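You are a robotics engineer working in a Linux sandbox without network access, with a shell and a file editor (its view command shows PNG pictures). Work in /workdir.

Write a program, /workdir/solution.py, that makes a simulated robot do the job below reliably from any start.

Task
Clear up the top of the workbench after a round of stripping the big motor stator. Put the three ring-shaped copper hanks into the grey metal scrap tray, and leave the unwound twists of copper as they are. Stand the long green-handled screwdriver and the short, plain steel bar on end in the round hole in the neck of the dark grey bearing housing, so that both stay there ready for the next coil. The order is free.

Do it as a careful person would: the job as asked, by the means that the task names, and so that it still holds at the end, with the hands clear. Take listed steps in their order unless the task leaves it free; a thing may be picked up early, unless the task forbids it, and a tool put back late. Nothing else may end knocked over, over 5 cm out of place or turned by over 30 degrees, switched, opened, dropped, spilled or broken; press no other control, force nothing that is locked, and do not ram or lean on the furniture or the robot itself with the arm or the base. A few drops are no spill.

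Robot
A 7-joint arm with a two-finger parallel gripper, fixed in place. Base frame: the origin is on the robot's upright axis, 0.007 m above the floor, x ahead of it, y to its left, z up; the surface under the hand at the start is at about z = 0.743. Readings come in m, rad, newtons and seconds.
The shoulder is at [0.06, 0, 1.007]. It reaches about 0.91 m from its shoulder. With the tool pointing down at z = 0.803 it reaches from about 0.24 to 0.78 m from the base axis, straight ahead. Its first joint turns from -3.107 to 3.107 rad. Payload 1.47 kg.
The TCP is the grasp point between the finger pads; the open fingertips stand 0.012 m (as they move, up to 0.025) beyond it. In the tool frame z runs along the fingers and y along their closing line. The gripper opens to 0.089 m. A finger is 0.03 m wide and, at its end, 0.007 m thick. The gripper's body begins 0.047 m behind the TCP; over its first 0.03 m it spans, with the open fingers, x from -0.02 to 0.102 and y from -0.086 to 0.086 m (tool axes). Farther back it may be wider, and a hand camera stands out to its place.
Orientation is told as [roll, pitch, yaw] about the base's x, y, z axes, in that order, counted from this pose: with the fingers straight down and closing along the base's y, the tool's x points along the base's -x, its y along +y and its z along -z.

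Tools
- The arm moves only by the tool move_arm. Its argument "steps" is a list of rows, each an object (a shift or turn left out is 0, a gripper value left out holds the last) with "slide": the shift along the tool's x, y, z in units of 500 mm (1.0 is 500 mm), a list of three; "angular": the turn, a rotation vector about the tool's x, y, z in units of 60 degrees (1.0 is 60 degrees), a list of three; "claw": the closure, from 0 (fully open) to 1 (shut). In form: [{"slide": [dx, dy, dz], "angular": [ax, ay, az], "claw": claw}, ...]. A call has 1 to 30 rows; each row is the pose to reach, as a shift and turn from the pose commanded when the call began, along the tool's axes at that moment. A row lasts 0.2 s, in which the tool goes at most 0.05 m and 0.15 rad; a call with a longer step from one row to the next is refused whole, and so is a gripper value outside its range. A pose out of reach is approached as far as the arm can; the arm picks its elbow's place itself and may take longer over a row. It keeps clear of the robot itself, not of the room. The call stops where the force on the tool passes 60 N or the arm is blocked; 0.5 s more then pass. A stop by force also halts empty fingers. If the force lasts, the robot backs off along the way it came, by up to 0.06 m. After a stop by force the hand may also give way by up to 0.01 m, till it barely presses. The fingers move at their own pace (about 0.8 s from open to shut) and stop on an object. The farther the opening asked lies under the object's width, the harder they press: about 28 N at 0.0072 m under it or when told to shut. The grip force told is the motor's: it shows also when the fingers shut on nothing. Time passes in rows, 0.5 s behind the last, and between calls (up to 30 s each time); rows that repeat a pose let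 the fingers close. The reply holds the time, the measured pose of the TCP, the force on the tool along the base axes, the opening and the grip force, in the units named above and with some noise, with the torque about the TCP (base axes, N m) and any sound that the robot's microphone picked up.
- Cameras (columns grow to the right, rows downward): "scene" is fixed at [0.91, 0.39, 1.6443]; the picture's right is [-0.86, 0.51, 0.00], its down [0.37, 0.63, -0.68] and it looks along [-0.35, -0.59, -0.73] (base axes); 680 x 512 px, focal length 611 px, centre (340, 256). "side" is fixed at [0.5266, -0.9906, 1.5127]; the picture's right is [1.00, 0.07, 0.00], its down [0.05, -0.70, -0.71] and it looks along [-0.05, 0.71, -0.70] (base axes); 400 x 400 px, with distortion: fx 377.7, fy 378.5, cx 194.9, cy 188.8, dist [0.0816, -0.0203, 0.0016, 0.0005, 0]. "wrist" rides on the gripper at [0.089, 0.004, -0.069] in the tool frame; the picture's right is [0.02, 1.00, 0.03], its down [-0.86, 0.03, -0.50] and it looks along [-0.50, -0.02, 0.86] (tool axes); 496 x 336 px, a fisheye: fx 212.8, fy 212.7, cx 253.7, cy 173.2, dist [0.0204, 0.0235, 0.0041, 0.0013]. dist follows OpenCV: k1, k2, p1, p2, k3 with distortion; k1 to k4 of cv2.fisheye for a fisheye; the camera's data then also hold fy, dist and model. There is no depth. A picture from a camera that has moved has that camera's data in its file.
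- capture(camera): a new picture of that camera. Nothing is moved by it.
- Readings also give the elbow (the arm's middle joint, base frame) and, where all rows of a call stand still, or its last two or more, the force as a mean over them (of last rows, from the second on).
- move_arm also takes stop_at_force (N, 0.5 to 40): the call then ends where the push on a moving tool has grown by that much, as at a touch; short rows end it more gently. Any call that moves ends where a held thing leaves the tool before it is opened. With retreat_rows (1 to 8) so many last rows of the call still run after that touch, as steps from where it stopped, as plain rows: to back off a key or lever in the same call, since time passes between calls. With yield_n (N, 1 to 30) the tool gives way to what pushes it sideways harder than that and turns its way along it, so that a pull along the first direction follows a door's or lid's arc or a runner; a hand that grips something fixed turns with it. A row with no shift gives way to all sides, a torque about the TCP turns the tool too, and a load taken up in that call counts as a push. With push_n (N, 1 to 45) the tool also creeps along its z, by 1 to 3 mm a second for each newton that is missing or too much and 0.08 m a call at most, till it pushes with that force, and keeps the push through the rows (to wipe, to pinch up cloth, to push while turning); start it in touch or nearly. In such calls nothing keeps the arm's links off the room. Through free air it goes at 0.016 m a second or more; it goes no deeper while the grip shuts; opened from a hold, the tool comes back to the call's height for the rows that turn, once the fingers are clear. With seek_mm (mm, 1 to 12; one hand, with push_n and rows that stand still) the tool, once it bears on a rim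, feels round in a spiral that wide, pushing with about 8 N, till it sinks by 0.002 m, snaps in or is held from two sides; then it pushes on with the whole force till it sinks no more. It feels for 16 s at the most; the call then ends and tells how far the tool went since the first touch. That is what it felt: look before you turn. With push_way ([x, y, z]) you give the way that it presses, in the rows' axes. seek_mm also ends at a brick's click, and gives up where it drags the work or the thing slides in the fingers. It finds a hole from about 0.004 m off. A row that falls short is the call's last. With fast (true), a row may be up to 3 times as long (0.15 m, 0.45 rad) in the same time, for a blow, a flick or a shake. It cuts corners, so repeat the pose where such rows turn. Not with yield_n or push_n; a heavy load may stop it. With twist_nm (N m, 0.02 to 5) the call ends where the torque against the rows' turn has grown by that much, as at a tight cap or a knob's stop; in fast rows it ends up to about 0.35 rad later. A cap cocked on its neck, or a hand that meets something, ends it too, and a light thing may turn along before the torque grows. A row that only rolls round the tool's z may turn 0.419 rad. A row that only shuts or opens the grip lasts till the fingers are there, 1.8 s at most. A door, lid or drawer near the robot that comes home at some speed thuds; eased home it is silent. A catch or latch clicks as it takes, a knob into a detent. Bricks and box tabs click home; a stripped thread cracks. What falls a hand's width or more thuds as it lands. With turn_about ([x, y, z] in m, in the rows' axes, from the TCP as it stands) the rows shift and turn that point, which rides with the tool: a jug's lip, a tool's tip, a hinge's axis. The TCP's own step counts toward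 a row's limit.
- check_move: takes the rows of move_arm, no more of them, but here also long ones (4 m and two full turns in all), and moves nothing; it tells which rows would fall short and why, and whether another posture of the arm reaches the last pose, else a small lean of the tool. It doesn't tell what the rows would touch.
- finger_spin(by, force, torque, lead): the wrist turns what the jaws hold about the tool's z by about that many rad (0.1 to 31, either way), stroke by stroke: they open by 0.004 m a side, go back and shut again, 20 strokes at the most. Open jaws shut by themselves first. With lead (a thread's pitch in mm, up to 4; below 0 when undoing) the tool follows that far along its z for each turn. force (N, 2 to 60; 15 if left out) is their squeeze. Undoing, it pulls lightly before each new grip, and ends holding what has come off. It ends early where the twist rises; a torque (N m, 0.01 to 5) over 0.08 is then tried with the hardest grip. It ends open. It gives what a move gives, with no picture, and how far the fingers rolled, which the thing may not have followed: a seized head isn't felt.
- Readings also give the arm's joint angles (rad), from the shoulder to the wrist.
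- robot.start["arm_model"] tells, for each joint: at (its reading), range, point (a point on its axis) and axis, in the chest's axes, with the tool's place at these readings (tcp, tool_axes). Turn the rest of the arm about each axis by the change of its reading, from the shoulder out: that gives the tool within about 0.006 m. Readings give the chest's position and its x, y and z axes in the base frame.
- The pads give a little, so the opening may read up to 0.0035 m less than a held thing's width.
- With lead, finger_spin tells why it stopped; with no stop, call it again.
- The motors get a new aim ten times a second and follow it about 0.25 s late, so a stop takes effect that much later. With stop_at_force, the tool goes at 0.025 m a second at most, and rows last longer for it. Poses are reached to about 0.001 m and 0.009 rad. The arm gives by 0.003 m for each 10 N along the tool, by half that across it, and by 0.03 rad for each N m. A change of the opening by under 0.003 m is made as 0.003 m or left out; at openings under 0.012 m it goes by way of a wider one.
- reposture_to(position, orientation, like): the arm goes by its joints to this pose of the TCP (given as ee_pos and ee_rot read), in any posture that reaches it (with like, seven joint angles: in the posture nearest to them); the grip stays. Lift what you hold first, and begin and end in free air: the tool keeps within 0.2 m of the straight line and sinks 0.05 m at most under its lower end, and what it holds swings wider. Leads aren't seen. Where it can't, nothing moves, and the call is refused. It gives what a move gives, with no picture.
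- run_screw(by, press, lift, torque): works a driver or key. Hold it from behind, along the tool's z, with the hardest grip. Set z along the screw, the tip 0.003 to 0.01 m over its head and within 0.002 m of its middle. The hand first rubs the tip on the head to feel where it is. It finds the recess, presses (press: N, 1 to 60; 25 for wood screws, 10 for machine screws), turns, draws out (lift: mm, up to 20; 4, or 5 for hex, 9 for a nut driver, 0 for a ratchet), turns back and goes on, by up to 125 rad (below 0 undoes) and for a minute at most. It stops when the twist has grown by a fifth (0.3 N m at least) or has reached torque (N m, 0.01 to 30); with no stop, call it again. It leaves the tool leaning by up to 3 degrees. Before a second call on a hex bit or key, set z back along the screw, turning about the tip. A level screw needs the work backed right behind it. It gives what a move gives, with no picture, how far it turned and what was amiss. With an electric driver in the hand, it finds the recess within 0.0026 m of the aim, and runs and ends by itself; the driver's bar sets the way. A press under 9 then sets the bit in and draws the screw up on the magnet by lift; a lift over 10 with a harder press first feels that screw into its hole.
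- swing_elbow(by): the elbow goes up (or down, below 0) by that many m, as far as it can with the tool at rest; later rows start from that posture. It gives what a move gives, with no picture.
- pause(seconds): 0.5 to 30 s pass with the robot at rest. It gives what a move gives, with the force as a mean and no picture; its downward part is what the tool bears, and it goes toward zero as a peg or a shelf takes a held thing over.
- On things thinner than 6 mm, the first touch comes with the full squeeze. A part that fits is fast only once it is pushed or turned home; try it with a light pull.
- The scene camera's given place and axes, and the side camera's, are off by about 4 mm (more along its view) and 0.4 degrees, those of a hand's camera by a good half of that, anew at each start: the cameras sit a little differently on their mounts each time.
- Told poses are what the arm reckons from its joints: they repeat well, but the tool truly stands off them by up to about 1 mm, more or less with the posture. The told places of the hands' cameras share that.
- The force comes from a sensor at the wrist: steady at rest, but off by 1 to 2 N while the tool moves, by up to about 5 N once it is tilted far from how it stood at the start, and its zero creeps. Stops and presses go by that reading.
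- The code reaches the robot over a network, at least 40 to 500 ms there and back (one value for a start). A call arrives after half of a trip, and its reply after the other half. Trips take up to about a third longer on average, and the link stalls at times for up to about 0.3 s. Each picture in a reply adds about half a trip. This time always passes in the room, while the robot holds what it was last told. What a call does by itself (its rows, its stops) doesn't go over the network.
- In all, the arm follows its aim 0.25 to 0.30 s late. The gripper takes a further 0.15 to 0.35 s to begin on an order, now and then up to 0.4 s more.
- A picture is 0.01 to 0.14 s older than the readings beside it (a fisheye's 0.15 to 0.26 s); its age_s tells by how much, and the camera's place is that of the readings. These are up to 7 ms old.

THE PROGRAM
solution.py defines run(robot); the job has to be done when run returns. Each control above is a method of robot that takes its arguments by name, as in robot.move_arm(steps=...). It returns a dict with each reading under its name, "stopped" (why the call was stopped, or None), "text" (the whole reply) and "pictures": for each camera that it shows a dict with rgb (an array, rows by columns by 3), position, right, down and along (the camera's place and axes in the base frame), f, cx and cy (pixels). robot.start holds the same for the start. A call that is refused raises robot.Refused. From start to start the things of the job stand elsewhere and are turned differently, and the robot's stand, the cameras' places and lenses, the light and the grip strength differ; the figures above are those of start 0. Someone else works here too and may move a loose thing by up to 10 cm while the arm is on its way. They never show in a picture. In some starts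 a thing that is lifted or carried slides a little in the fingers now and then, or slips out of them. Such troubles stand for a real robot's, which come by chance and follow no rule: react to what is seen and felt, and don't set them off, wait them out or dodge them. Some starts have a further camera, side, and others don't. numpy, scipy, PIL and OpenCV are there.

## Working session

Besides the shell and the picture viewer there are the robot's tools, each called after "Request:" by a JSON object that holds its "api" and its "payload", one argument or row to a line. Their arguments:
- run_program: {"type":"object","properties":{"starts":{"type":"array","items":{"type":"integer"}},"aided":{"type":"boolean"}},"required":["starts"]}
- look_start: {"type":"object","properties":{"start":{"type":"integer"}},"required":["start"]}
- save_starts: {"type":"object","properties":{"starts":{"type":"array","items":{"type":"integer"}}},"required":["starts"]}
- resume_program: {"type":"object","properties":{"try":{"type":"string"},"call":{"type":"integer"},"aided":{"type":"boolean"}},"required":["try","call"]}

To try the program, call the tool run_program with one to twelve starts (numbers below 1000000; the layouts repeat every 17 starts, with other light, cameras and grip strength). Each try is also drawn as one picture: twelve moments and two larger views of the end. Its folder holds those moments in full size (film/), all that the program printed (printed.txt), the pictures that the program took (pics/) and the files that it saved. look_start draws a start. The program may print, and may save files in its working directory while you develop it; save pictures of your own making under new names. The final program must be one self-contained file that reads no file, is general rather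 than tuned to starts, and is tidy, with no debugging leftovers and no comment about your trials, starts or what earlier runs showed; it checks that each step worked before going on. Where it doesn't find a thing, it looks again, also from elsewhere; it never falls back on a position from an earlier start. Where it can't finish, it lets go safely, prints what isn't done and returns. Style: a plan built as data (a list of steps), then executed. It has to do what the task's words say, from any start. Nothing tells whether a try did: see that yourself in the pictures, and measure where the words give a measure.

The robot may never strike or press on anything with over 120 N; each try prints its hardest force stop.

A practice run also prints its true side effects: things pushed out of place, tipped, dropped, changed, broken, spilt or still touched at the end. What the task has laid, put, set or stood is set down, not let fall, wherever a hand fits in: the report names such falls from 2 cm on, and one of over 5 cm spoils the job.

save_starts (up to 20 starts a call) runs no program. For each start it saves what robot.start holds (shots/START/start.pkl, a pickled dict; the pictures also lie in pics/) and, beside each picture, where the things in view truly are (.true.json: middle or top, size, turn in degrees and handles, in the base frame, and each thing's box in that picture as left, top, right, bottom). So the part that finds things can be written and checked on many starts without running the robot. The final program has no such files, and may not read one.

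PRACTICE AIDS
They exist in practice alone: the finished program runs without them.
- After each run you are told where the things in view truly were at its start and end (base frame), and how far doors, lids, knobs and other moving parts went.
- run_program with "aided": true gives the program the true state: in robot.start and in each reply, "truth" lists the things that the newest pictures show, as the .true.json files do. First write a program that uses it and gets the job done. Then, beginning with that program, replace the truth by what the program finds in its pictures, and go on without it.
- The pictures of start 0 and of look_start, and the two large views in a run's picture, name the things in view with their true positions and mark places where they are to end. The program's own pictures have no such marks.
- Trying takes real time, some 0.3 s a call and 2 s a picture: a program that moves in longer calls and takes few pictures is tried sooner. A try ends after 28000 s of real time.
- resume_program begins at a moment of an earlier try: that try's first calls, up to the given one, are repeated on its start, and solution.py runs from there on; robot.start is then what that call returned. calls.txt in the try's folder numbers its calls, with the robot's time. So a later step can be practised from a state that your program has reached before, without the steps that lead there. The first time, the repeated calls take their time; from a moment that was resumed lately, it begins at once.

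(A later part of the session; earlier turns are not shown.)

```bash
cd /workdir/dev; cat m0_head.py m1_kin.py m2_body.py m3_arm.py
```

```text
"""Clear the workbench: copper hanks into the scrap tray, screwdriver and bar into the housing's bore."""
from contextlib import suppress
from dataclasses import dataclass, field, replace
from itertools import product
from typing import Callable

import cv2
import numpy as np
from scipy.interpolate import interp1d
from scipy.ndimage import grey_closing
from scipy.spatial import cKDTree
from scipy.spatial.transform import Rotation, Slerp

UP = np.array([0.0, 0.0, 1.0])


# ---------------------------------------------------------------- geometry

def unit(v):
    return v / np.maximum(np.linalg.norm(v, axis=-1, keepdims=True), 1e-9)


def turn(rotvec):
    return Rotation.from_rotvec(rotvec).as_matrix()


def heading(angle):
    return np.stack([np.cos(angle), np.sin(angle), np.zeros_like(angle)], axis=-1)


def bearing(v):
    return np.arctan2(v[..., 1], v[..., 0])


def angle_between(rot_a, rot_b):
    return Rotation.from_matrix(rot_a.T @ rot_b).magnitude()


def wrap(angle):
    return (angle + np.pi) % (2 * np.pi) - np.pi


# ---------------------------------------------------------------- arm

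TOOL_AT_ZERO = np.diag([-1.0, 1.0, -1.0])
FULL_OPENING = 0.0889


class Kinematics:
    """Forward and inverse kinematics for many postures at once."""

    def __init__(self, start):
        model, chest, axes = start["arm_model"], np.array(start["chest position"]), np.array(start["chest axes"])
        self.axis = unit(np.array(model["axis"]) @ axes)
        self.point = np.array(model["point"]) @ axes + chest
        self.tcp = np.array(model["tcp"]) @ axes + chest
        self.tool = (np.array(model["tool_axes"]) @ axes).T
        self.at = np.array(model["at"])
        self.low, self.high = np.array(model["range"]).T
        self.shoulder = self.point[0]

    def forward(self, q):
        """Tool positions, tool rotations, joint points and joint axes."""
        rot, shift = np.tile(np.eye(3), (len(q), 1, 1)), np.zeros((len(q), 3))
        points, axes = [], []
        for j in range(7):
            points.append(rot @ self.point[j] + shift)
            axes.append(rot @ self.axis[j])
            rot = rot @ turn(np.outer(q[:, j] - self.at[j], self.axis[j]))
            shift = points[j] - rot @ self.point[j]
        return rot @ self.tcp + shift, rot @ self.tool, np.stack(points, 1), np.stack(axes, 1)

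    def solve(self, pos, rot, seed=None):
        """Postures for the poses, elbow up unless seeded, and which of them reach."""
        if seed is None:
            seed = np.tile([0.0, 0.4, 0.0, 1.7, 0.0, 1.2, 0.0], (len(pos), 1))
            seed[:, 0] = bearing(pos - 0.25 * rot[:, :, 2] - self.shoulder)
            local = self.forward(seed)[1].transpose(0, 2, 1) @ rot
            seed[:, 6] = np.arctan2(local[:, 1, 0] - local[:, 0, 1], local[:, 0, 0] + local[:, 1, 1])
        q = np.array(np.broadcast_to(seed, (len(pos), 7)))
        freedom = np.array([1, 1, 0.1, 1, 1, 1, 1])
        for _ in range(20):
            now_pos, now_rot, points, axes = self.forward(q)
            error = np.hstack([pos - now_pos, 0.3 * Rotation.from_matrix(rot @ now_rot.transpose(0, 2, 1)).as_rotvec()])
            jac = np.concatenate([np.cross(axes, now_pos[:, None] - points), 0.3 * axes], axis=2) * freedom[:, None]
            step = (jac @ np.linalg.solve(jac.transpose(0, 2, 1) @ jac + 1e-4 * np.eye(6), error[..., None]))[..., 0]
            q += freedom * step / np.maximum(1, np.abs(step).max(1, keepdims=True) / 0.3)
            q[:, 6] = wrap(q[:, 6])
            q[:, :6] = np.clip(q[:, :6], self.low[:6], self.high[:6])
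        return q, (np.linalg.norm(error, axis=1) < 0.001) & (np.minimum(q - self.low, self.high - q).min(1) > 0.12)


def fingertip(width):
    """How far the fingertips stand beyond the TCP at an opening."""
    return np.sqrt(0.055 ** 2 - (width / 2 - 0.009) ** 2) - 0.030


def hand_spheres(width):
    """Rows of (x, y, z, radius) in the tool frame that enclose the gripper and its camera."""
    half, tip = width / 2, fingertip(width)
    side = [(x, half + r - 0.002, tip - back, r) for x in (-0.01, 0, 0.01)
            for back, r in ((0.005, 0.006), (0.016, 0.008), (0.030, 0.010), (0.045, 0.012))]
    side += [(0, half + 0.018, -0.034, 0.017), (0, 0.036 + 0.78 * half, -0.044, 0.017), (0, 0.045, -0.062, 0.018)]
    side += [(0.004, 0.024, z, 0.033) for z in (-0.075, -0.105, -0.135)] + [(0.089, 0.012, -0.086, 0.024)]
    middle = [(-0.040, 0, -0.102, 0.027), (0.058, 0, -0.112, 0.018)]
    middle += [(0, 0, z, 0.047) for z in (-0.165, -0.205, -0.245, -0.28)]
    return np.vstack([side, np.array(side) * [1, -1, 1, 1], middle])


def placed(spheres, pos, rot):
    """Spheres of a moving frame in the base frame, for one pose or for many."""
    centres = spheres[:, :3] @ np.swapaxes(rot, -1, -2) + pos[..., None, :]
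    return np.concatenate([centres, np.broadcast_to(spheres[:, 3:], centres.shape[:-1] + (1,))], axis=-1)


class Trouble(Exception):
    """A step went otherwise than planned."""


class NoWay(Trouble):
    """No safe pose or route was found."""


class Arm:
    """Moves the tool and keeps track of its commanded pose and of its grip."""

    def __init__(self, robot):
        self.robot, self.kinematics = robot, Kinematics(robot.start)
        self.reading = robot.start
        self.pos, self.rot = self.measured()
        self.gripping = False

    @property
    def joints(self):
        return np.array(self.reading["joint angles"])

    @property
    def width(self):
        return self.reading["width"]

    def measured(self):
        rot = Rotation.from_euler("xyz", self.reading["ee_rot"]).as_matrix() @ TOOL_AT_ZERO
        return np.array(self.reading["ee_pos"]), rot

    def note(self, reading):
        self.reading = reading
        pos, rot = self.measured()
        if reading["stopped"] or np.linalg.norm(pos - self.pos) < 0.006 and not self.gripping:
            self.pos = pos
        if reading["stopped"] and angle_between(rot, self.rot) > 0.025:
            self.rot = rot
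        if self.gripping and self.width < 0.003:
            self.gripping = False
            raise Trouble("it has left the fingers")

    def follow(self, positions, rotations, force=None):
        """Go through the poses, a row each. With a force, stop at a touch and tell whether there was one."""
        guard = {"stop_at_force": force} if force else {}
        for first in range(0, len(positions), 30):
            poses = list(zip(positions[first:first + 30], rotations[first:first + 30]))
            rows = [{"slide": ((pos - self.pos) @ self.rot / 0.5).tolist(),
                     "angular": (Rotation.from_matrix(self.rot.T @ rot).as_rotvec() / np.radians(60)).tolist()}
                    for pos, rot in poses]
            reading = self.robot.move_arm(steps=rows, **guard)
            self.pos, self.rot = poses[-1]
            self.note(reading)
            if reading["stopped"] and force:
                return True
            if reading["stopped"]:
                raise Trouble(reading["stopped"])
            if np.linalg.norm(self.measured()[0] - self.pos) > 0.01:
                raise Trouble("the arm fell short of its pose")
        return False

    def shift(self, way, pace=0.015, force=None):
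        """Go straight by pace metres a row."""
        count = int(np.linalg.norm(way) / pace) + 1
        return self.follow(np.linspace(self.pos, self.pos + way, count + 1)[1:], [self.rot] * count, force)

    def lower(self, depth, beyond, force):
        """Sink to a surface expected at a depth, slowly over the last stretch; returns how much higher it stopped."""
        level = self.pos[2] - depth
        if not self.shift(-UP * max(depth - 0.008, 0), 0.004, force):
            self.shift(UP * (level - beyond - self.pos[2]), 0.0015, force)
        return self.pos[2] - level

    def pivot(self, point, rotvec, force):
        """Turn slowly about a point until something is touched."""
        turns = turn(np.linspace(np.zeros(3), rotvec, int(np.linalg.norm(rotvec) / 0.012) + 2)[1:])
        return self.follow(point + turns @ (self.pos - point), turns @ self.rot, force)

    def glide(self, postures, pos, rot):
        """Follow the tool's track along a row of postures, easing in and out, and end exactly at a pose."""
        track, turns = self.kinematics.forward(postures)[:2]
        share = np.linspace(0, 1, len(postures))[:, None]
        track = track + (1 - share) * (self.pos - track[0]) + share * (pos - track[-1])
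        first, last = Rotation.from_matrix([self.rot @ turns[0].T, rot @ turns[-1].T]).as_rotvec()
        turns = Rotation.from_matrix(turn((1 - share) * first + share * last) @ turns)
        pace, turning = (0.025, 0.09) if self.gripping else (0.04, 0.13)
        rows = np.maximum(np.linalg.norm(np.diff(track, axis=0), axis=1) / pace,
                          (turns[1:] * turns[:-1].inv()).magnitude() / turning)
        clock = np.cumsum(np.r_[0, rows + 1e-6])
        count = int(clock[-1]) + 4
        speed = np.minimum(np.minimum(np.arange(1, count + 1), np.arange(count, 0, -1)), 4)
        times = np.cumsum(speed) / speed.sum() * clock[-1]
        self.follow(interp1d(clock, track, axis=0)(times), Slerp(clock, turns)(times).as_matrix())

    def raise_elbow(self):
        self.note(self.robot.swing_elbow(by=0.2))

    def open_to(self, width):
        self.gripping = False
        self.note(self.robot.move_arm(steps=[{"claw": 1 - width / FULL_OPENING}] * 2))

    def picture(self, camera):
        self.note(self.robot.pause(seconds=0.5))
        return self.robot.capture(camera=camera)["pictures"][camera]
```

```bash
cd /workdir/dev; cat m4_cam.py m5_shapes.py m6_find.py m7_world.py
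```

```text
# ---------------------------------------------------------------- pictures

class View:
    """One picture as log brightness, redness and yellowness, with its camera's geometry."""

    def __init__(self, picture, hidden_by):
        self.position = np.array(picture["position"])
        self.axes = np.array([picture["right"], picture["down"], picture["along"]])
        self.focal = np.array([picture["f"], picture.get("fy", picture["f"])])
        self.centre = np.array([picture["cx"], picture["cy"]]) - 0.5
        self.dist = list(picture.get("dist", [0.0] * 5))
        self.fisheye = picture.get("model") == "fisheye"
        rgb = np.asarray(picture["rgb"], np.float32)
        red, green, blue = np.moveaxis(np.log(cv2.GaussianBlur(rgb, (0, 0), 0.6) + 12), 2, 0)
        self.image = np.dstack([(red + green + blue) / 3, red - green, green - blue])
        self.hide(hidden_by)

    def hide(self, spheres):
        """Blank what lies behind the spheres."""
        hidden = np.zeros(self.image.shape[:2], np.uint8)
        for *point, radius in spheres:
            distance = np.linalg.norm(point - self.position)
            if distance > 2 * radius:
                size = self.focal[0] * np.arcsin(radius / distance) * 1.15 + 2
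                cv2.circle(hidden, [int(c) for c in self.project(np.array(point))], int(size), 1, -1)
        self.image[hidden > 0] = np.nan

    def project(self, points):
        x, y, z = np.moveaxis((points - self.position) @ self.axes.T, -1, 0)
        off = np.hypot(x, y) + 1e-9
        angle = np.arctan2(off, z)
        if self.fisheye:
            scale, limit = angle * np.polyval([*self.dist[::-1], 1], angle ** 2) / off, 1.12
        else:
            depth = np.maximum(z, 1e-3)
            scale, limit = np.polyval([self.dist[1], self.dist[0], 1], (off / depth) ** 2) / depth, 0.8
        pixels = np.stack([x * scale, y * scale], axis=-1) * self.focal + self.centre
        return np.where((angle < limit)[..., None], pixels, -9999.0)

    def sample(self, points):
        """The three channels at a two-dimensional array of points, NaN where they aren't seen."""
        return cv2.remap(self.image, self.project(points).astype(np.float32), None, cv2.INTER_LINEAR,
                         borderValue=(np.nan,) * 3)


def grid(middle, half, step):
    """A level square of points; columns run along x and rows along y."""
    ticks = np.arange(-half, half + step / 2, step)
    x, y = np.meshgrid(ticks, ticks)
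    return middle + np.dstack([x, y, np.zeros_like(x)])


# ---------------------------------------------------------------- the things

HANKS = 3
HANK_AXES, HANK_WALL, HANK_HEIGHT = np.array([0.059, 0.036]), 0.018, 0.022
BAR_LENGTH, BAR_RADIUS = 0.18, 0.0054
DRIVER_LENGTH, SHAFT_RADIUS, HANDLE_RADIUS, COLLAR_X = 0.324, 0.004, 0.015, -0.028
BORE_RADIUS, NECK_RADIUS, RIM_HEIGHT, LEDGE_HEIGHT = 0.021, 0.027, 0.072, 0.0155
TRAY_HALF, TRAY_HEIGHT = np.array([0.167, 0.122]), 0.051

BRIGHTER, REDDER, YELLOWER = np.eye(3)


def oval(a, b, z, count):
    """Points of an ellipse and their outward normals."""
    ring = heading(np.arange(count) * 2 * np.pi / count)
    return ring * [a, b, 0] + z * UP, unit(ring * [b, a, 0])


def stroke(start, end, count):
    """Points of a straight edge and the normals to its right."""
    return np.linspace(start, end, count), np.tile(unit(np.cross(np.subtract(end, start), UP)), (count, 1))


def flanks(x0, x1, radius, z0, z1, count):
    """Both long edges of a round piece that lies along x."""
    edges = stroke([x0, -radius, z0], [x1, -radius, z1], count), stroke([x1, radius, z1], [x0, radius, z0], count)
    return [np.vstack(part) for part in zip(*edges)]


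def tip_edge(x, radius, z, count):
    """The end of a round piece; it faces along x for a positive radius."""
    return stroke([x, -radius / 2, z], [x, radius / 2, z], count)


def frame_edges(half, z, count):
    corners = np.array([[1, -1, 0], [1, 1, 0], [-1, 1, 0], [-1, -1, 0]]) * [*half, 0] + z * UP
    sides = [stroke(0.97 * a + 0.03 * b, 0.03 * a + 0.97 * b, count) for a, b in zip(corners, np.roll(corners, -1, 0))]
    return [np.vstack(part) for part in zip(*sides)]


def beads(points, radius):
    return np.column_stack([points, np.full(len(points), radius)])


class Shape:
    """How a kind of thing looks from above and what room it takes.

    An edge is (points, normals, contrast): the contrast weighs the channels' difference from inside to outside.
    """

    def __init__(self, name, edges, body, period, stretch, needed, grain=0.004):
        self.name, self.period, self.stretch = name, period, np.array(stretch)
        self.needed, self.grain = needed, grain
        self.points = np.vstack([edge[0] for edge in edges])
        self.normals = np.vstack([edge[1] for edge in edges])
        self.contrast = np.vstack([np.tile(edge[2], (len(edge[0]), 1)) for edge in edges])
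        self.body = np.vstack(body)


HANK = Shape(
    "hank",
    [(*oval(*(HANK_AXES + HANK_WALL / 2), HANK_HEIGHT / 2, 48), 7 * REDDER),
     (*oval(*(HANK_AXES - HANK_WALL / 2), HANK_HEIGHT / 2, 40), -7 * REDDER)],
    [beads(oval(*HANK_AXES, HANK_HEIGHT / 2, 28)[0], 0.011)], np.pi, (0.06, 0.06), 0.55)
BAR = Shape(
    "steel bar",
    [(*flanks(-0.087, 0.087, BAR_RADIUS, BAR_RADIUS, BAR_RADIUS, 30), -14 * REDDER),
     (*tip_edge(BAR_LENGTH / 2, BAR_RADIUS, BAR_RADIUS, 8), -14 * REDDER),
     (*tip_edge(-BAR_LENGTH / 2, -BAR_RADIUS, BAR_RADIUS, 8), -14 * REDDER)],
    [beads(np.linspace([-0.085, 0, BAR_RADIUS], [0.085, 0, BAR_RADIUS], 18), BAR_RADIUS)], np.pi, (0.03, 0), 0.75)
DRIVER = Shape(
    "screwdriver",
    [(*flanks(-0.145, -0.075, HANDLE_RADIUS, 0.016, 0.014, 14), -4 * REDDER),
     (*flanks(-0.060, -0.033, 0.012, 0.014, 0.013, 6), -4 * REDDER),
     (*tip_edge(-DRIVER_LENGTH / 2, -HANDLE_RADIUS, 0.017, 6), -4 * REDDER),
     (*tip_edge(COLLAR_X, HANDLE_RADIUS, 0.015, 6), -4 * REDDER),
     (*flanks(-0.02, 0.13, SHAFT_RADIUS, 0.012, 0.006, 20), -14 * REDDER),
     (*tip_edge(DRIVER_LENGTH / 2, SHAFT_RADIUS, 0.005, 4), -14 * REDDER)],
    [beads(np.linspace([-0.148, 0, 0.017], [-0.042, 0, 0.014], 10), HANDLE_RADIUS),
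     beads(np.linspace([-0.025, 0, 0.013], [0.157, 0, 0.006], 19), 0.005)], 2 * np.pi, (0.03, 0), 0.65)
HOUSING = Shape(
    "bearing housing",
    [(*oval(BORE_RADIUS, BORE_RADIUS, RIM_HEIGHT, 40), -2 * BRIGHTER),
     (*oval(0.0435, 0.0435, 0.055, 40), 4 * BRIGHTER),
     (*oval(0.068, 0.068, 0.006, 30), -14 * REDDER)],
    [beads(oval(0.024, 0.024, z, 24)[0], 0.003) for z in (0.069, 0.06)]
    + [beads(oval(0.036, 0.036, z, 18)[0], 0.013) for z in (0.044, 0.025)]
    + [beads(oval(0.072, 0.072, 0.006, 30)[0], 0.012)], 0, (0, 0), 0.45)
TRAY = Shape(
    "scrap tray",
    [(*frame_edges(TRAY_HALF + 0.001, TRAY_HEIGHT, 30), -9 * (REDDER + YELLOWER)),
     (*frame_edges(TRAY_HALF - 0.002, TRAY_HEIGHT, 15), -4 * BRIGHTER)],
    [beads(frame_edges(TRAY_HALF, z, 36)[0], 0.005) for z in (0.046, 0.033, 0.02, 0.007)], np.pi, (0.12, 0.12), 0.5, 0.01)
LEVER = Shape(
    "press lever",
    [(*flanks(-0.07, 0.07, 0.009, 0.172, 0.140, 24), 5 * REDDER),
     (*tip_edge(0.0735, 0.009, 0.139, 8), 5 * REDDER),
     (*tip_edge(-0.0735, -0.009, 0.173, 8), 5 * REDDER)],
    [beads(np.linspace([-0.26, 0, 0.215], [0.082, 0, 0.137], 36), 0.015)]
    + [beads(np.linspace([x, 0.04, 0.03], [x, 0.04, 0.22], 6), 0.05) for x in (-0.19, -0.26)],
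    2 * np.pi, (0.04, 0), 0.72)


VIEW_DISTANCE = {HANK: 0.24, BAR: 0.24, DRIVER: 0.27, HOUSING: 0.25, TRAY: 0.33, LEVER: 0.24}


@dataclass(frozen=True)
class Handling:
    """The opening to take a thing with and the widths of a good grip on it.

    A rod also has a length and a streak (from, to, radius, contrast) that shows when it stands, measured from its foot.
    """
    opening: float
    widths: tuple
    length: float = 0.0
    streak: tuple = ()


HANDLING = {
    HANK: Handling(0.054, (0.012, 0.04)),
    BAR: Handling(0.034, (0.007, 0.014), BAR_LENGTH, (0.105, 0.17, BAR_RADIUS, -14 * REDDER)),
    DRIVER: Handling(0.034, (0.005, 0.011), DRIVER_LENGTH, (0.2, 0.3, HANDLE_RADIUS, -4 * REDDER)),
}


@dataclass(frozen=True, eq=False)
class Thing:
    """A shape at a place: the middle of its underside, its turn and its size against the usual one."""
    shape: Shape
    pos: np.ndarray
    yaw: float
    size: np.ndarray = field(default_factory=lambda: np.ones(2))
    score: float = 0.0

    @property
    def rot(self):
        return turn(self.yaw * UP)

    @property
    def body(self):
        return self.shape.body * [*self.size, 1, 1]

    @property
    def spheres(self):
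        return placed(self.body, self.pos, self.rot)

    def distance(self, point):
        return np.linalg.norm((point - self.pos)[:2])

    def seen_in(self, view):
        """The share of its outline that a view takes in."""
        return np.isfinite(view.sample((self.shape.points @ self.rot.T + self.pos)[None])[..., 0]).mean()


# ---------------------------------------------------------------- finding things

def agreement(shape, view, poses, z, reach):
    """How well the view bears out the shape's edges at each pose (x, y, yaw, length scale, width scale)."""
    rot = turn(np.outer(poses[:, 2], UP)).transpose(0, 2, 1)
    scale = np.column_stack([poses[:, 3:], np.ones(len(poses))])[:, None]
    points = (shape.points * scale) @ rot + np.column_stack([poses[:, :2], np.full(len(poses), z)])[:, None]
    across = reach * shape.normals @ rot
    votes = np.tanh(((view.sample(points - across) - view.sample(points + across)) * shape.contrast).sum(2))
    return np.nan_to_num(votes).mean(1)


def fit(guess, view):
    """The thing near a guess that agrees best with the view, by line searches from coarse to fine."""
    shape, pose = guess.shape, np.array([*guess.pos[:2], guess.yaw, *guess.size])
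    length, width = np.abs(shape.points[:, :2]).max(0)
    along, across = np.pad(guess.rot.T[:2, :2], ((0, 0), (0, 3)))
    spin, longer, wider = np.diag([0, 0, 1 / length, 1 / length, 1 / width])[2:]
    pairs = zip(((across, spin), (along, longer), (across, wider)), (shape.period, *shape.stretch))
    moves = [across, along] + [spin] * bool(shape.period)
    moves += [(shift + sign * change) / 2 for (shift, change), free in pairs if free for sign in (1, -1)]
    for span, reach in (3 * shape.grain, shape.grain), (2 * shape.grain, 0.003), (shape.grain, 0.002), (0.003, 0.002):
        for move in moves:
            poses = pose + np.outer(np.linspace(-span, span, 17), move)
            poses[:, 3:] = np.clip(poses[:, 3:], 1 - shape.stretch, 1 + shape.stretch)
            scores = agreement(shape, view, poses, guess.pos[2], reach) - 1e-4 * np.abs(np.arange(17) - 8)
            weights = np.exp((scores - scores.max()) / 0.004) * (np.abs(np.arange(17) - scores.argmax()) <= 3)
            pose = np.average(poses, 0, weights)
    score = agreement(shape, view, pose[None], guess.pos[2], 0.003)[0]
    return Thing(shape, np.array([*pose[:2], guess.pos[2]]), pose[2], pose[3:], score)


def guesses(shape, view, middle, half, count, step=0.004):
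    """Likely places of a shape, from a vote of its edges over a square of the bench."""
    margin = int(np.linalg.norm(shape.points[:, :2], axis=1).max() / step) + 4
    cells = 2 * int(half / step) + 1
    plane = grid(middle, (cells // 2 + margin) * step, step)
    levels = np.round(shape.points[:, 2] / 0.006) * 0.006
    blur = shape.grain / step
    turns = np.arange(0, max(shape.period, 0.01), 1.3 * blur / margin)
    votes, slopes, maps = np.zeros((len(turns), cells, cells), np.float32), {}, {}
    for point, normal, contrast, level in zip(shape.points, shape.normals, shape.contrast, levels):
        kind = (level, *contrast)
        if kind not in slopes:
            image = view.sample(plane + level * UP) @ contrast.astype(np.float32)
            slopes[kind] = [cv2.GaussianBlur(np.nan_to_num(d) * blur, (0, 0), 0.6 * blur) for d in np.gradient(image)]
        for vote, yaw in zip(votes, turns):
            sector = round((bearing(normal) + yaw) / (np.pi / 8)) % 16
            if (kind, sector) not in maps:
                (cos, sin, _), (dy, dx) = heading(sector * np.pi / 8).astype(np.float32), slopes[kind]
                maps[kind, sector] = np.tanh(-2 * (dx * cos + dy * sin) - 0.5 * abs(dy * cos - dx * sin))
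            spot = complex(*point[:2]) * np.exp(1j * yaw) / step
            column, row = margin + round(spot.real), margin + round(spot.imag)
            vote += maps[kind, sector][row:row + cells, column:column + cells]
    best, found = votes.max(0) / len(levels), []
    while len(found) < count and best.max() > 0.4 * shape.needed:
        row, column = np.unravel_index(best.argmax(), best.shape)
        found.append(Thing(shape, plane[margin + row, margin + column], turns[votes[:, row, column].argmax()]))
        cv2.circle(best, (int(column), int(row)), int(0.03 / step), 0, -1)
    return found


def detect(shape, view, middle, half):
    """What may be things of a shape in a square round the middle, the surest first."""
    found = []
    for thing in sorted((fit(guess, view) for guess in guesses(shape, view, middle, half, 6)), key=lambda t: -t.score):
        if all(thing.distance(other.pos) > 0.03 for other in found):
            found.append(thing)
    return found


def resting_poses(shape, bore, ways):
    """Feet and axes of rods as they may stand in the bore, one for each way that they pass its rim."""
    count, random = len(ways), np.random.default_rng(1)
    at_rim = heading(ways) * random.uniform(0.013, 0.018, (count, 1)) + RIM_HEIGHT * UP
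    if shape is DRIVER:
        feet = -heading(ways) * random.uniform(-0.004, 0.011, (count, 1))
    else:
        feet = heading(ways + random.normal(0, 1.5, count)) * 0.014 + LEDGE_HEIGHT * UP
    return bore + feet, unit(at_rim - feet)


def rod_spheres(shape, feet, axes):
    """The room that rods take when they stand on these feet along these axes."""
    along = HANDLING[shape].length / 2 - shape.body[:, 0]
    return np.vstack([np.column_stack([foot + np.outer(along, axis), shape.body[:, 3]]) for foot, axis in zip(feet, axes)])


def standing_rod(shape, view, bore):
    """Score and spheres of the rod that best explains a streak rising out of the bore, seen against the bench."""
    count, random, (start, end, radius, contrast) = 8000, np.random.default_rng(0), HANDLING[shape].streak
    feet, axes = resting_poses(shape, bore, random.uniform(0, 2 * np.pi, count))
    feet += random.normal(0, 0.0015, (count, 3))
    points = feet[:, None] + np.linspace(start, end, 16)[:, None] * axes[:, None]
    rays = points - view.position
    beside_housing = np.linalg.norm(view.position + rays * (bore - view.position)[2] / rays[..., 2:] - bore, axis=2) > 0.07
    sideways = unit(np.cross(axes[:, None], rays))
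    steps = [view.sample(points + 0.5 * radius * side) - view.sample(points + (radius + 0.004) * side)
             for side in (sideways, -sideways)]
    scores = (np.nan_to_num(np.tanh((steps @ contrast).min(0))) * beside_housing).mean(1)
    best = [scores.argmax()]
    return scores.max(), rod_spheres(shape, feet[best], axes[best])

# ---------------------------------------------------------------- what is known of the bench

ROUGH_BENCH_HEIGHT = 0.75
TALLEST_CLUTTER = 0.45
SECTORS = 120


class World:
    """The things found so far, and how far out from the shoulder the bench has been seen to be clear."""

    def __init__(self, shoulder):
        self.shoulder, self.top = shoulder, ROUGH_BENCH_HEIGHT
        self.things, self.standing = [], {}
        self.clear_to = np.full(SECTORS, 0.45)
        self.column = beads(np.linspace(shoulder - 0.3 * UP, shoulder, 8), 0.09)

    def all(self, shape):
        return [thing for thing in self.things if thing.shape is shape]

    def one(self, shape):
        if not self.all(shape):
            raise Trouble(f"the {shape.name} hasn't been found")
        return self.all(shape)[0]

    def forget(self, things):
        self.things = [thing for thing in self.things if thing not in things]

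    def enter(self, thing):
        self.forget([old for old in self.all(thing.shape) if thing.shape is not HANK or old.distance(thing.pos) < 0.03])
        self.things.append(thing)
        if thing.shape is not LEVER:
            inner = replace(thing, size=thing.size * 0.75) if thing.shape is TRAY else thing
            sector, radius = self.polar(inner.spheres)
            for step in (-1, 0, 1):
                np.maximum.at(self.clear_to, (sector + step) % SECTORS, radius)
            self.clear_to = grey_closing(self.clear_to, 9, mode="wrap")

    def in_tray(self, thing):
        return any((np.abs((thing.spheres[:, :3] - tray.pos) @ tray.rot)[:, :2] < TRAY_HALF * tray.size).all()
                   for tray in self.all(TRAY))

    def polar(self, spheres):
        offset = spheres[..., :2] - self.shoulder[:2]
        sector = np.round(bearing(offset) * SECTORS / (2 * np.pi)).astype(int) % SECTORS
        return sector, np.linalg.norm(offset, axis=-1) + spheres[..., 3]

    def heights(self, spheres):
        return spheres[..., 2] - spheres[..., 3] - self.top

    def trespass(self, spheres):
        """How far each set of spheres pokes into the clutter behind the things of the job."""
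        sector, radius = self.polar(spheres)
        return np.minimum(radius - self.clear_to[sector], TALLEST_CLUTTER - self.heights(spheres)).max(-1)

    def gap(self, spheres, but=None):
        """The least distance from each set of spheres to the known things, up to 0.05 m."""
        solids = np.vstack([self.column, *self.standing.values()] + [t.spheres for t in self.things if t is not but])
        gaps = np.full(spheres.shape[:-1], 0.05)
        for radius in np.unique(solids[:, 3]):
            centres, reach = solids[solids[:, 3] == radius, :3], radius + 0.1
            near = ((spheres[..., :3] > centres.min(0) - reach) & (spheres[..., :3] < centres.max(0) + reach)).all(-1)
            distance = cKDTree(centres).query(spheres[near][:, :3], distance_upper_bound=reach)[0]
            gaps[near] = np.minimum(gaps[near], distance - radius - spheres[near][:, 3])
        return gaps.min(-1)
```

```bash
cd /workdir/dev; cat m8_plan.py m8b_probe.py
```

```text
# ---------------------------------------------------------------- choosing poses and routes

NOTHING = np.zeros((0, 4))
HOVER = 0.06
LEAN = 0.22
RETREAT = 0.09


def over(value, limit):
    return np.maximum(value - limit, 0)


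@dataclass
class Grasps:
    """Tool poses in a thing's own frame, with a cost each."""
    pos: np.ndarray
    rot: np.ndarray
    cost: np.ndarray

    def __getitem__(self, index):
        return Grasps(self.pos[index], self.rot[index], self.cost[index])

    def tool(self, pos, rot):
        """The tool poses when the thing is at the given poses."""
        return pos + (rot @ self.pos[..., None])[..., 0], rot @ self.rot


def pinches(sites, tilts, leans, opening):
    """Grasps from above at sites (x, y, direction of the wall or rod, cost), with the fingertips just off the bench.

    Tilts turn the tool about its closing line and leans about the wall or rod; both are (angle, cost).
    """
    tip = fingertip(opening)
    corners = np.array(list(product((-0.015, 0.015), (-opening / 2 - 0.007, opening / 2 + 0.007), (tip,))))
    either_way = [sorted({(sign * angle, cost) for angle, cost in turns for sign in (1, -1)}) for turns in (tilts, leans)]
    x, y, way, cost, flip, tilt, tilt_cost, lean, lean_cost = np.array(
        [np.hstack(choice) for choice in product(sites, (0, np.pi), *either_way)]).T
    rot = Rotation.from_euler("ZXY", np.column_stack([way + flip, lean, tilt])).as_matrix() @ TOOL_AT_ZERO
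    pos = np.column_stack([x, y, 0 * x]) - rot[:, :, 2] * (tip - 0.007)
    pos[:, 2] = 0.001 - (rot[:, 2] @ corners.T).min(1)
    return Grasps(pos, rot, cost + tilt_cost + lean_cost)


def grasps_on(thing):
    if thing.shape is HANK:
        points, normals = oval(*HANK_AXES * thing.size, 0, 16)
        sites = [(*point[:2], bearing(normal) + np.pi / 2, 0.6 * abs(normal[0])) for point, normal in zip(points, normals)]
        tilts, leans = [(0, 0), (0.2, 0.2), (0.35, 0.6), (0.5, 1.4), (0.7, 3)], [(0, 0), (0.12, 1)]
    elif thing.shape is DRIVER:
        sites = [(COLLAR_X + 0.025 + x, 0, 0, 60 * x) for x in (0, 0.01, 0.02, 0.035, 0.05, 0.08)]
        tilts, leans = [(0, 0), (0.12, 0.3), (0.24, 1.5), (0.4, 4)], [(0, 0), (0.1, 0.3), (0.2, 0.9), (0.3, 2.5)]
    else:
        sites = [(x, 0, 0, 300 * x * x) for x in np.linspace(-0.06, 0.06, 9)]
        tilts, leans = [(0, 0), (0.12, 0.1), (0.24, 0.5), (0.36, 1.5), (0.5, 3)], [(0, 0), (0.08, 1)]
    return pinches(sites, tilts, leans, HANDLING[thing.shape].opening)


class Planner:
    def __init__(self, arm, world):
        self.arm, self.world, self.kinematics = arm, world, arm.kinematics

    def body(self, postures, width, load=NOTHING):
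        """Spheres round the forearm, the hand and its load."""
        pos, rot, points, _ = self.kinematics.forward(postures)
        forearm = np.stack([*np.linspace(points[:, 3], points[:, 5], 6), points[:, 6]], 1)
        forearm = np.pad(forearm, ((0, 0), (0, 0), (0, 1)), constant_values=0.055)
        return np.concatenate([forearm, placed(np.vstack([hand_spheres(width), load]), pos, rot)], 1)

    def strain(self, q):
        """The cost of postures near a joint's end, a stretched or folded elbow or a straight wrist."""
        margin = np.minimum(q - self.kinematics.low, self.kinematics.high - q)
        return (6 * (over(0.5, margin) ** 2).sum(1) + 6 * over(0.8, q[:, 3]) ** 2 + 6 * over(q[:, 3], 2.5) ** 2
                + 12 * over(0.7, q[:, 5]) ** 2 + 12 * over(-0.3, q[:, 1]) ** 2)

    def rate(self, stations, width, load=NOTHING, but=None):
        """Cost and first posture of many manoeuvres, each passing one pose of every station (positions, rotations)."""
        postures, strain, gap, trespass = [], 0, np.inf, 0
        for pos, rot in stations:
            q, reached = self.kinematics.solve(pos, rot, postures[-1] if postures else None)
            postures.append(q)
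            spheres = self.body(q, width, load)
            bulk = self.world.heights(spheres)[:, spheres[0, :, 3] > 0.016].min(1)
            gap = np.minimum(gap, np.minimum(self.world.gap(spheres, but), bulk - 0.015))
            strain = np.maximum(strain, np.where(reached & (q[:, 5] > 0.2), self.strain(q), np.inf))
            trespass = np.maximum(trespass, self.world.trespass(spheres))
        crowding = np.where(gap < -0.006, np.inf, 40 * over(0.025, gap) + 400 * over(0.006, gap))
        return strain + crowding + 15 * over(trespass, 0.01) + 40 * over(trespass, 0.06), postures[0]

    def effort(self, start, end):
        return 0.25 * np.linalg.norm(end - start, axis=-1)

    def cheapest(self, costs, rate):
        """Index and posture of the best choice; rate prices a batch of indices on top of their own costs."""
        order, best = np.argsort(costs)[:4000], (np.inf, None, None)
        for batch in np.array_split(order, len(order) // 400 + 1):
            if not len(batch) or costs[batch[0]] > best[0] - 0.8:
                break
            extra, postures = rate(batch)
            pick = (costs[batch] + extra).argmin()
            best = min(best, (costs[batch[pick]] + extra[pick], batch[pick], postures[pick]), key=lambda b: b[0])
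        if best[1] is None:
            raise NoWay("no free pose is in reach")
        return best[1:]

    def route(self, goal, load):
        """Postures that take the tool to the goal, as near to a straight line as clears everything."""
        random, t = np.random.default_rng(0), np.linspace(0, 1, 37)[:, None]
        direct = self.arm.joints + t * (goal - self.arm.joints)
        blend = 13.5 * t * (1 - t) * np.hstack([2 / 3 - t, t - 1 / 3])
        track, turns = self.kinematics.forward(direct[::12])[:2]
        thirds = np.linspace(track[0], track[-1], 4)[1:3]

        def curves(detours):
            rot = turn(4 * detours[..., 3:].reshape(-1, 3)) @ np.tile(turns[1:3], (len(detours), 1, 1))
            seeds = np.tile(direct[[12, 24]], (len(detours), 1))
            knots = self.kinematics.solve((thirds + detours[..., :3]).reshape(-1, 3), rot, seeds)[0]
            return direct + blend @ (knots - seeds).reshape(-1, 2, 7)

        def margins(postures):
            q = postures.reshape(-1, 7)
            spheres = self.body(q, self.arm.width, load)
            found = [self.world.gap(spheres) - 0.02, self.world.heights(spheres).min(1) - 0.055,
                     0.03 - self.world.trespass(spheres), 0.01 * (1 - self.strain(q))]
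            return np.stack(found, -1).reshape(*postures.shape[:-1], -1)

        allowed = np.minimum(margins(direct[[0, -1]]).min(0), 0)
        detours = np.zeros((1, 2, 6))
        for spread in (0.04, 0.07, 0.04, 0.02, 0.1, 0.05, 0.02, 0.1, 0.05, 0.02, 0.01):
            postures = curves(detours)
            lack = over(allowed, margins(postures))
            best = (30 * (lack.max(1) + 2 * lack.mean(1)).sum(1) + np.linalg.norm(detours, axis=(1, 2))).argmin()
            if lack[best].max() < 0.004:
                break
            changes = spread * random.normal(size=(50, 2, 6)) * (random.random((50, 2, 6)) < 0.4)
            changes[:5] = np.multiply.outer((0, 0.015, 0.03, 0.06, 0.1), [np.eye(6)[2]])
            changes[5] = np.pad(track[1:3] - thirds, ((0, 0), (0, 3))) - detours[best]
            detours = detours[best] + changes
        if lack[best].max() > 0.012:
            raise NoWay("no free route was found")
        return postures[best]

    def viewpoint(self, mount, target, distance, best_slant, load, used):
        """A tool pose that shows the target to the wrist camera, away from the places already used."""
        place, axes = mount
        sight = unit(axes[2] - 0.25 * axes[1])
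        inward = bearing(self.world.shoulder - target)
        slant, side, back, roll = np.array(list(product(
            (0.01, 0.2, 0.4, 0.6, 0.8), (0, -1, 1), (1, 1.25, 1.6), np.arange(10) * np.pi / 5))).T
        ray = -(heading(inward + side) * np.sin(slant)[:, None] + UP * np.cos(slant)[:, None])
        level = Rotation.align_vectors([-UP, heading(inward)], [sight, unit(np.cross(sight, axes[0]))])[0].as_matrix()
        rot = turn(unit(np.cross(-UP, ray)) * slant[:, None]) @ turn(np.outer(roll, UP)) @ level
        eye = target - ray * distance * back[:, None]
        pos = eye - rot @ place
        cost = 4 * (slant - best_slant) ** 2 + 20 * over(best_slant - 0.1, slant) + 3 * (back - 1)
        cost += sum(25 * over(0.14, np.linalg.norm(eye - u, axis=1)) for u in used)

        def rate(i):
            extra, q = self.rate([(pos[i], rot[i])], self.arm.width, load)
            spheres = self.body(q, self.arm.width, load)
            safe = (self.world.trespass(spheres) < 0.03) & (self.world.gap(spheres) > 0.025)
            return np.where(safe, extra + self.effort(self.arm.joints, q), np.inf), q

        index, posture = self.cheapest(cost, rate)
        return pos[index], rot[index], posture

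    def picks(self, thing, grasps, opening):
        """The grasps that can be made where the thing lies, priced, and the postures above them."""
        pos, rot = grasps.tool(thing.pos, thing.rot)
        cost, postures = self.rate([(pos + UP * rise, rot) for rise in (HOVER, HOVER / 2, 0)], opening, but=thing)
        usable = np.isfinite(cost)
        return replace(grasps, cost=grasps.cost + cost)[usable], postures[usable]

    def transfer(self, grasps, postures, goals, opening):
        """The best pair of a grasp and a goal, and the posture in which that goal is approached."""
        g, k = np.indices((len(grasps.cost), len(goals.cost))).reshape(2, -1)
        pos, rot = grasps[g].tool(goals.pos[k], goals.rot[k])
        stretch = np.linalg.norm(pos - 0.247 * rot[:, :, 2] - self.world.shoulder, axis=1)
        hint = 60 * over(stretch, 0.7) + 6 * over(rot[:, 2, 2], 0)

        def rate(i):
            cost, q = self.rate(goals.stations(pos[i], rot[i]), opening)
            return cost + self.effort(postures[g[i]], q), q

        index, posture = self.cheapest(grasps.cost[g] + goals.cost[k] + hint, rate)
        return g[index], pos[index], rot[index], posture


@dataclass
class Goals:
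    """Poses of a carried thing just above where it is to go, and the tool poses that follow from there."""
    pos: np.ndarray
    rot: np.ndarray
    cost: np.ndarray
    stations: Callable


def tray_goals(world, hank, still_to_come):
    """Places on the tray's floor that keep off its walls and off other hanks, and leave room for those to come."""
    tray, ways = world.one(TRAY), np.arange(24) * np.pi / 12
    long, short = HANK_AXES * hank.size + HANK_WALL / 2

    def extent(angle):
        return np.hypot(long * np.cos(angle), short * np.sin(angle))

    def crowding(pos_a, yaw_a, pos_b, yaw_b):
        reach_a, reach_b = extent(ways - yaw_a[:, None]), extent(ways - yaw_b[:, None])
        gap = ((pos_a[:, None] - pos_b) @ heading(ways).T - reach_a[:, None] - reach_b).max(2)
        return 60 * over(0.014, gap) + np.minimum(600 * over(0.006, gap), 8)

    x, y, yaw = np.array(list(product(np.linspace(-1, 1, 11), np.linspace(-1, 1, 5), np.arange(6) * np.pi / 6))).T
    room = TRAY_HALF * tray.size - 0.02 - np.column_stack([extent(yaw), extent(yaw - np.pi / 2)])
    pos, yaw = tray.pos + (np.column_stack([x, y]) * room) @ tray.rot.T[:2], yaw + tray.yaw
    cost = 500 * over(np.linalg.norm((pos - world.shoulder)[:, :2], axis=1), 0.77) ** 2
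    for other in filter(world.in_tray, world.all(HANK)):
        cost += crowding(pos, yaw, other.pos[None], np.array([other.yaw]))[:, 0] * (other is not hank)
    between = crowding(pos, yaw, pos, yaw)
    second = between + cost
    if still_to_come == 1:
        cost = cost + second.min(1)
    elif still_to_come > 1:
        cost = cost + [(row[:, None] + row + between).min() for row in second]
    rise = (TRAY_HEIGHT + 0.02) * UP
    return Goals(np.tile(pos + rise, (2, 1)), turn(np.outer(np.r_[yaw, yaw + np.pi], UP)), np.tile(cost, 2),
                 lambda at, rot: [(at, rot), (at - rise, rot)])


def bench_goals(thing):
    """Places on the bench at or near where a thing was taken from."""
    x, y = np.array(list(product((0, -0.03, 0.03), repeat=2))).T
    return Goals(thing.pos + np.column_stack([x, y, HOVER + 0 * x]), np.tile(thing.rot, (len(x), 1, 1)),
                 100 * np.hypot(x, y), lambda at, rot: [(at, rot), (at - HOVER * UP, rot)])


def bore_goals(world, rod):
    """The rod on end over the bore, facing every way: the screwdriver blade down, the bar either way up."""
    bore, length = world.one(HOUSING).pos, HANDLING[rod.shape].length
    way, pitch = np.array(list(product(np.arange(24) * np.pi / 12, (1,) if rod.shape is DRIVER else (1, -1)))).T
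    rot = Rotation.from_euler("ZY", np.column_stack([way, pitch * np.pi / 2])).as_matrix()
    pos = np.tile(bore + (RIM_HEIGHT + 0.025 + length / 2) * UP, (len(way), 1))

    def stations(at, tool):
        ahead = unit(tool[:, :, 2] * [1, 1, 0])
        down = at - (RIM_HEIGHT + 0.025 - LEDGE_HEIGHT * (rod.shape is BAR)) * UP
        lean = turn(np.cross(UP, ahead) * LEAN * (rod.shape is DRIVER))
        rest = bore + (lean @ (down - bore)[..., None])[..., 0]
        return [(at, tool), (down, tool), (rest, lean @ tool), (rest - RETREAT * ahead, lean @ tool)]

    return Goals(pos, rot, 0 * way, stations)



# ---------------------------------------------------------------- feeling into the bore

WALL_TOUCH, FLOOR_TOUCH = 1.1, 1.8
ENTRY_HEIGHT = RIM_HEIGHT + 0.025


class Probe:
    """Feels for a seat in the bore with the lower end of a held rod."""

    def __init__(self, arm, tip, bore):
        self.arm, self.tip_in_tool, self.bore = arm, tip, bore
        self.ahead = unit(arm.rot[:, 2] * [1, 1, 0])
        self.across = np.cross(UP, self.ahead)

    @property
    def tip(self):
        """Where the rod's end should be, from the foot of the bore's axis."""
        return self.arm.pos + self.arm.rot @ self.tip_in_tool - self.bore

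    def rise_to(self, height):
        self.arm.shift((height - self.tip[2]) * UP, 0.006)

    def withdraw(self):
        self.rise_to(max(ENTRY_HEIGHT, self.tip[2] + 0.01))

    def sound(self, lowest=-0.03, force=FLOOR_TOUCH):
        """Sink until something is touched and tell at which height."""
        self.arm.shift((lowest - self.tip[2]) * UP, 0.002, force)
        return self.tip[2]

    def sidle(self, place):
        """Go level toward a place and tell whether a wall was met."""
        return self.arm.shift((place - self.tip) * [1, 1, 0], 0.001, WALL_TOUCH)

    def find_walls(self):
        """Get the tip into the bore; returns two places opposite each other where it meets the wall."""
        for offset in (0, 0.02, -0.02, 0.04, -0.04):
            entry = offset * self.ahead
            self.arm.shift((entry - self.tip) * [1, 1, 0], 0.003, FLOOR_TOUCH)
            self.rise_to(self.sound() + 0.022)
            walls = []
            for side in (self.across, -self.across):
                if not self.sidle(entry + 0.025 * side):
                    break
                walls.append(self.tip)
                self.arm.shift(-0.002 * side)
            else:
                return walls
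            self.withdraw()
        raise Trouble("the bore wasn't felt")

    def seat_blade(self):
        """Lower the blade through the hole in the bore's floor and lean the shaft against the rim."""
        first, last = self.find_walls()
        ledge = self.sound()
        for offset in (0, 0.007, -0.007, 0.014, -0.014):
            self.rise_to(ledge + 0.005)
            self.sidle((first + last) / 2 + offset * self.ahead)
            if self.sound(ledge - 0.025) < ledge - 0.006:
                self.arm.shift(0.001 * UP)
                self.arm.pivot(self.bore + self.tip, np.cross(UP, self.ahead) * LEAN, FLOOR_TOUCH)
                return
        raise Trouble("the blade didn't find the middle of the bore")

    def seat_bar(self, leaning):
        """Stand the bar on the bore's floor close to the wall, on the side away from what leans there."""
        side = self.across * (-1 if leaning @ self.across > 0 else 1)
        for offset in (0, -0.007, 0.007, -0.018, 0.018):
            entry = offset * self.ahead + 0.007 * side
            self.arm.shift((entry - self.tip) * [1, 1, 0], 0.003, FLOOR_TOUCH)
            if self.sound(RIM_HEIGHT - 0.02) < RIM_HEIGHT - 0.015 and self.sidle(entry + 0.018 * side):
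                self.arm.shift(-0.0015 * side)
                if self.sound(force=3) < LEDGE_HEIGHT + 0.02:
                    return
            self.withdraw()
        raise Trouble("the bar didn't reach the bore's floor")
```

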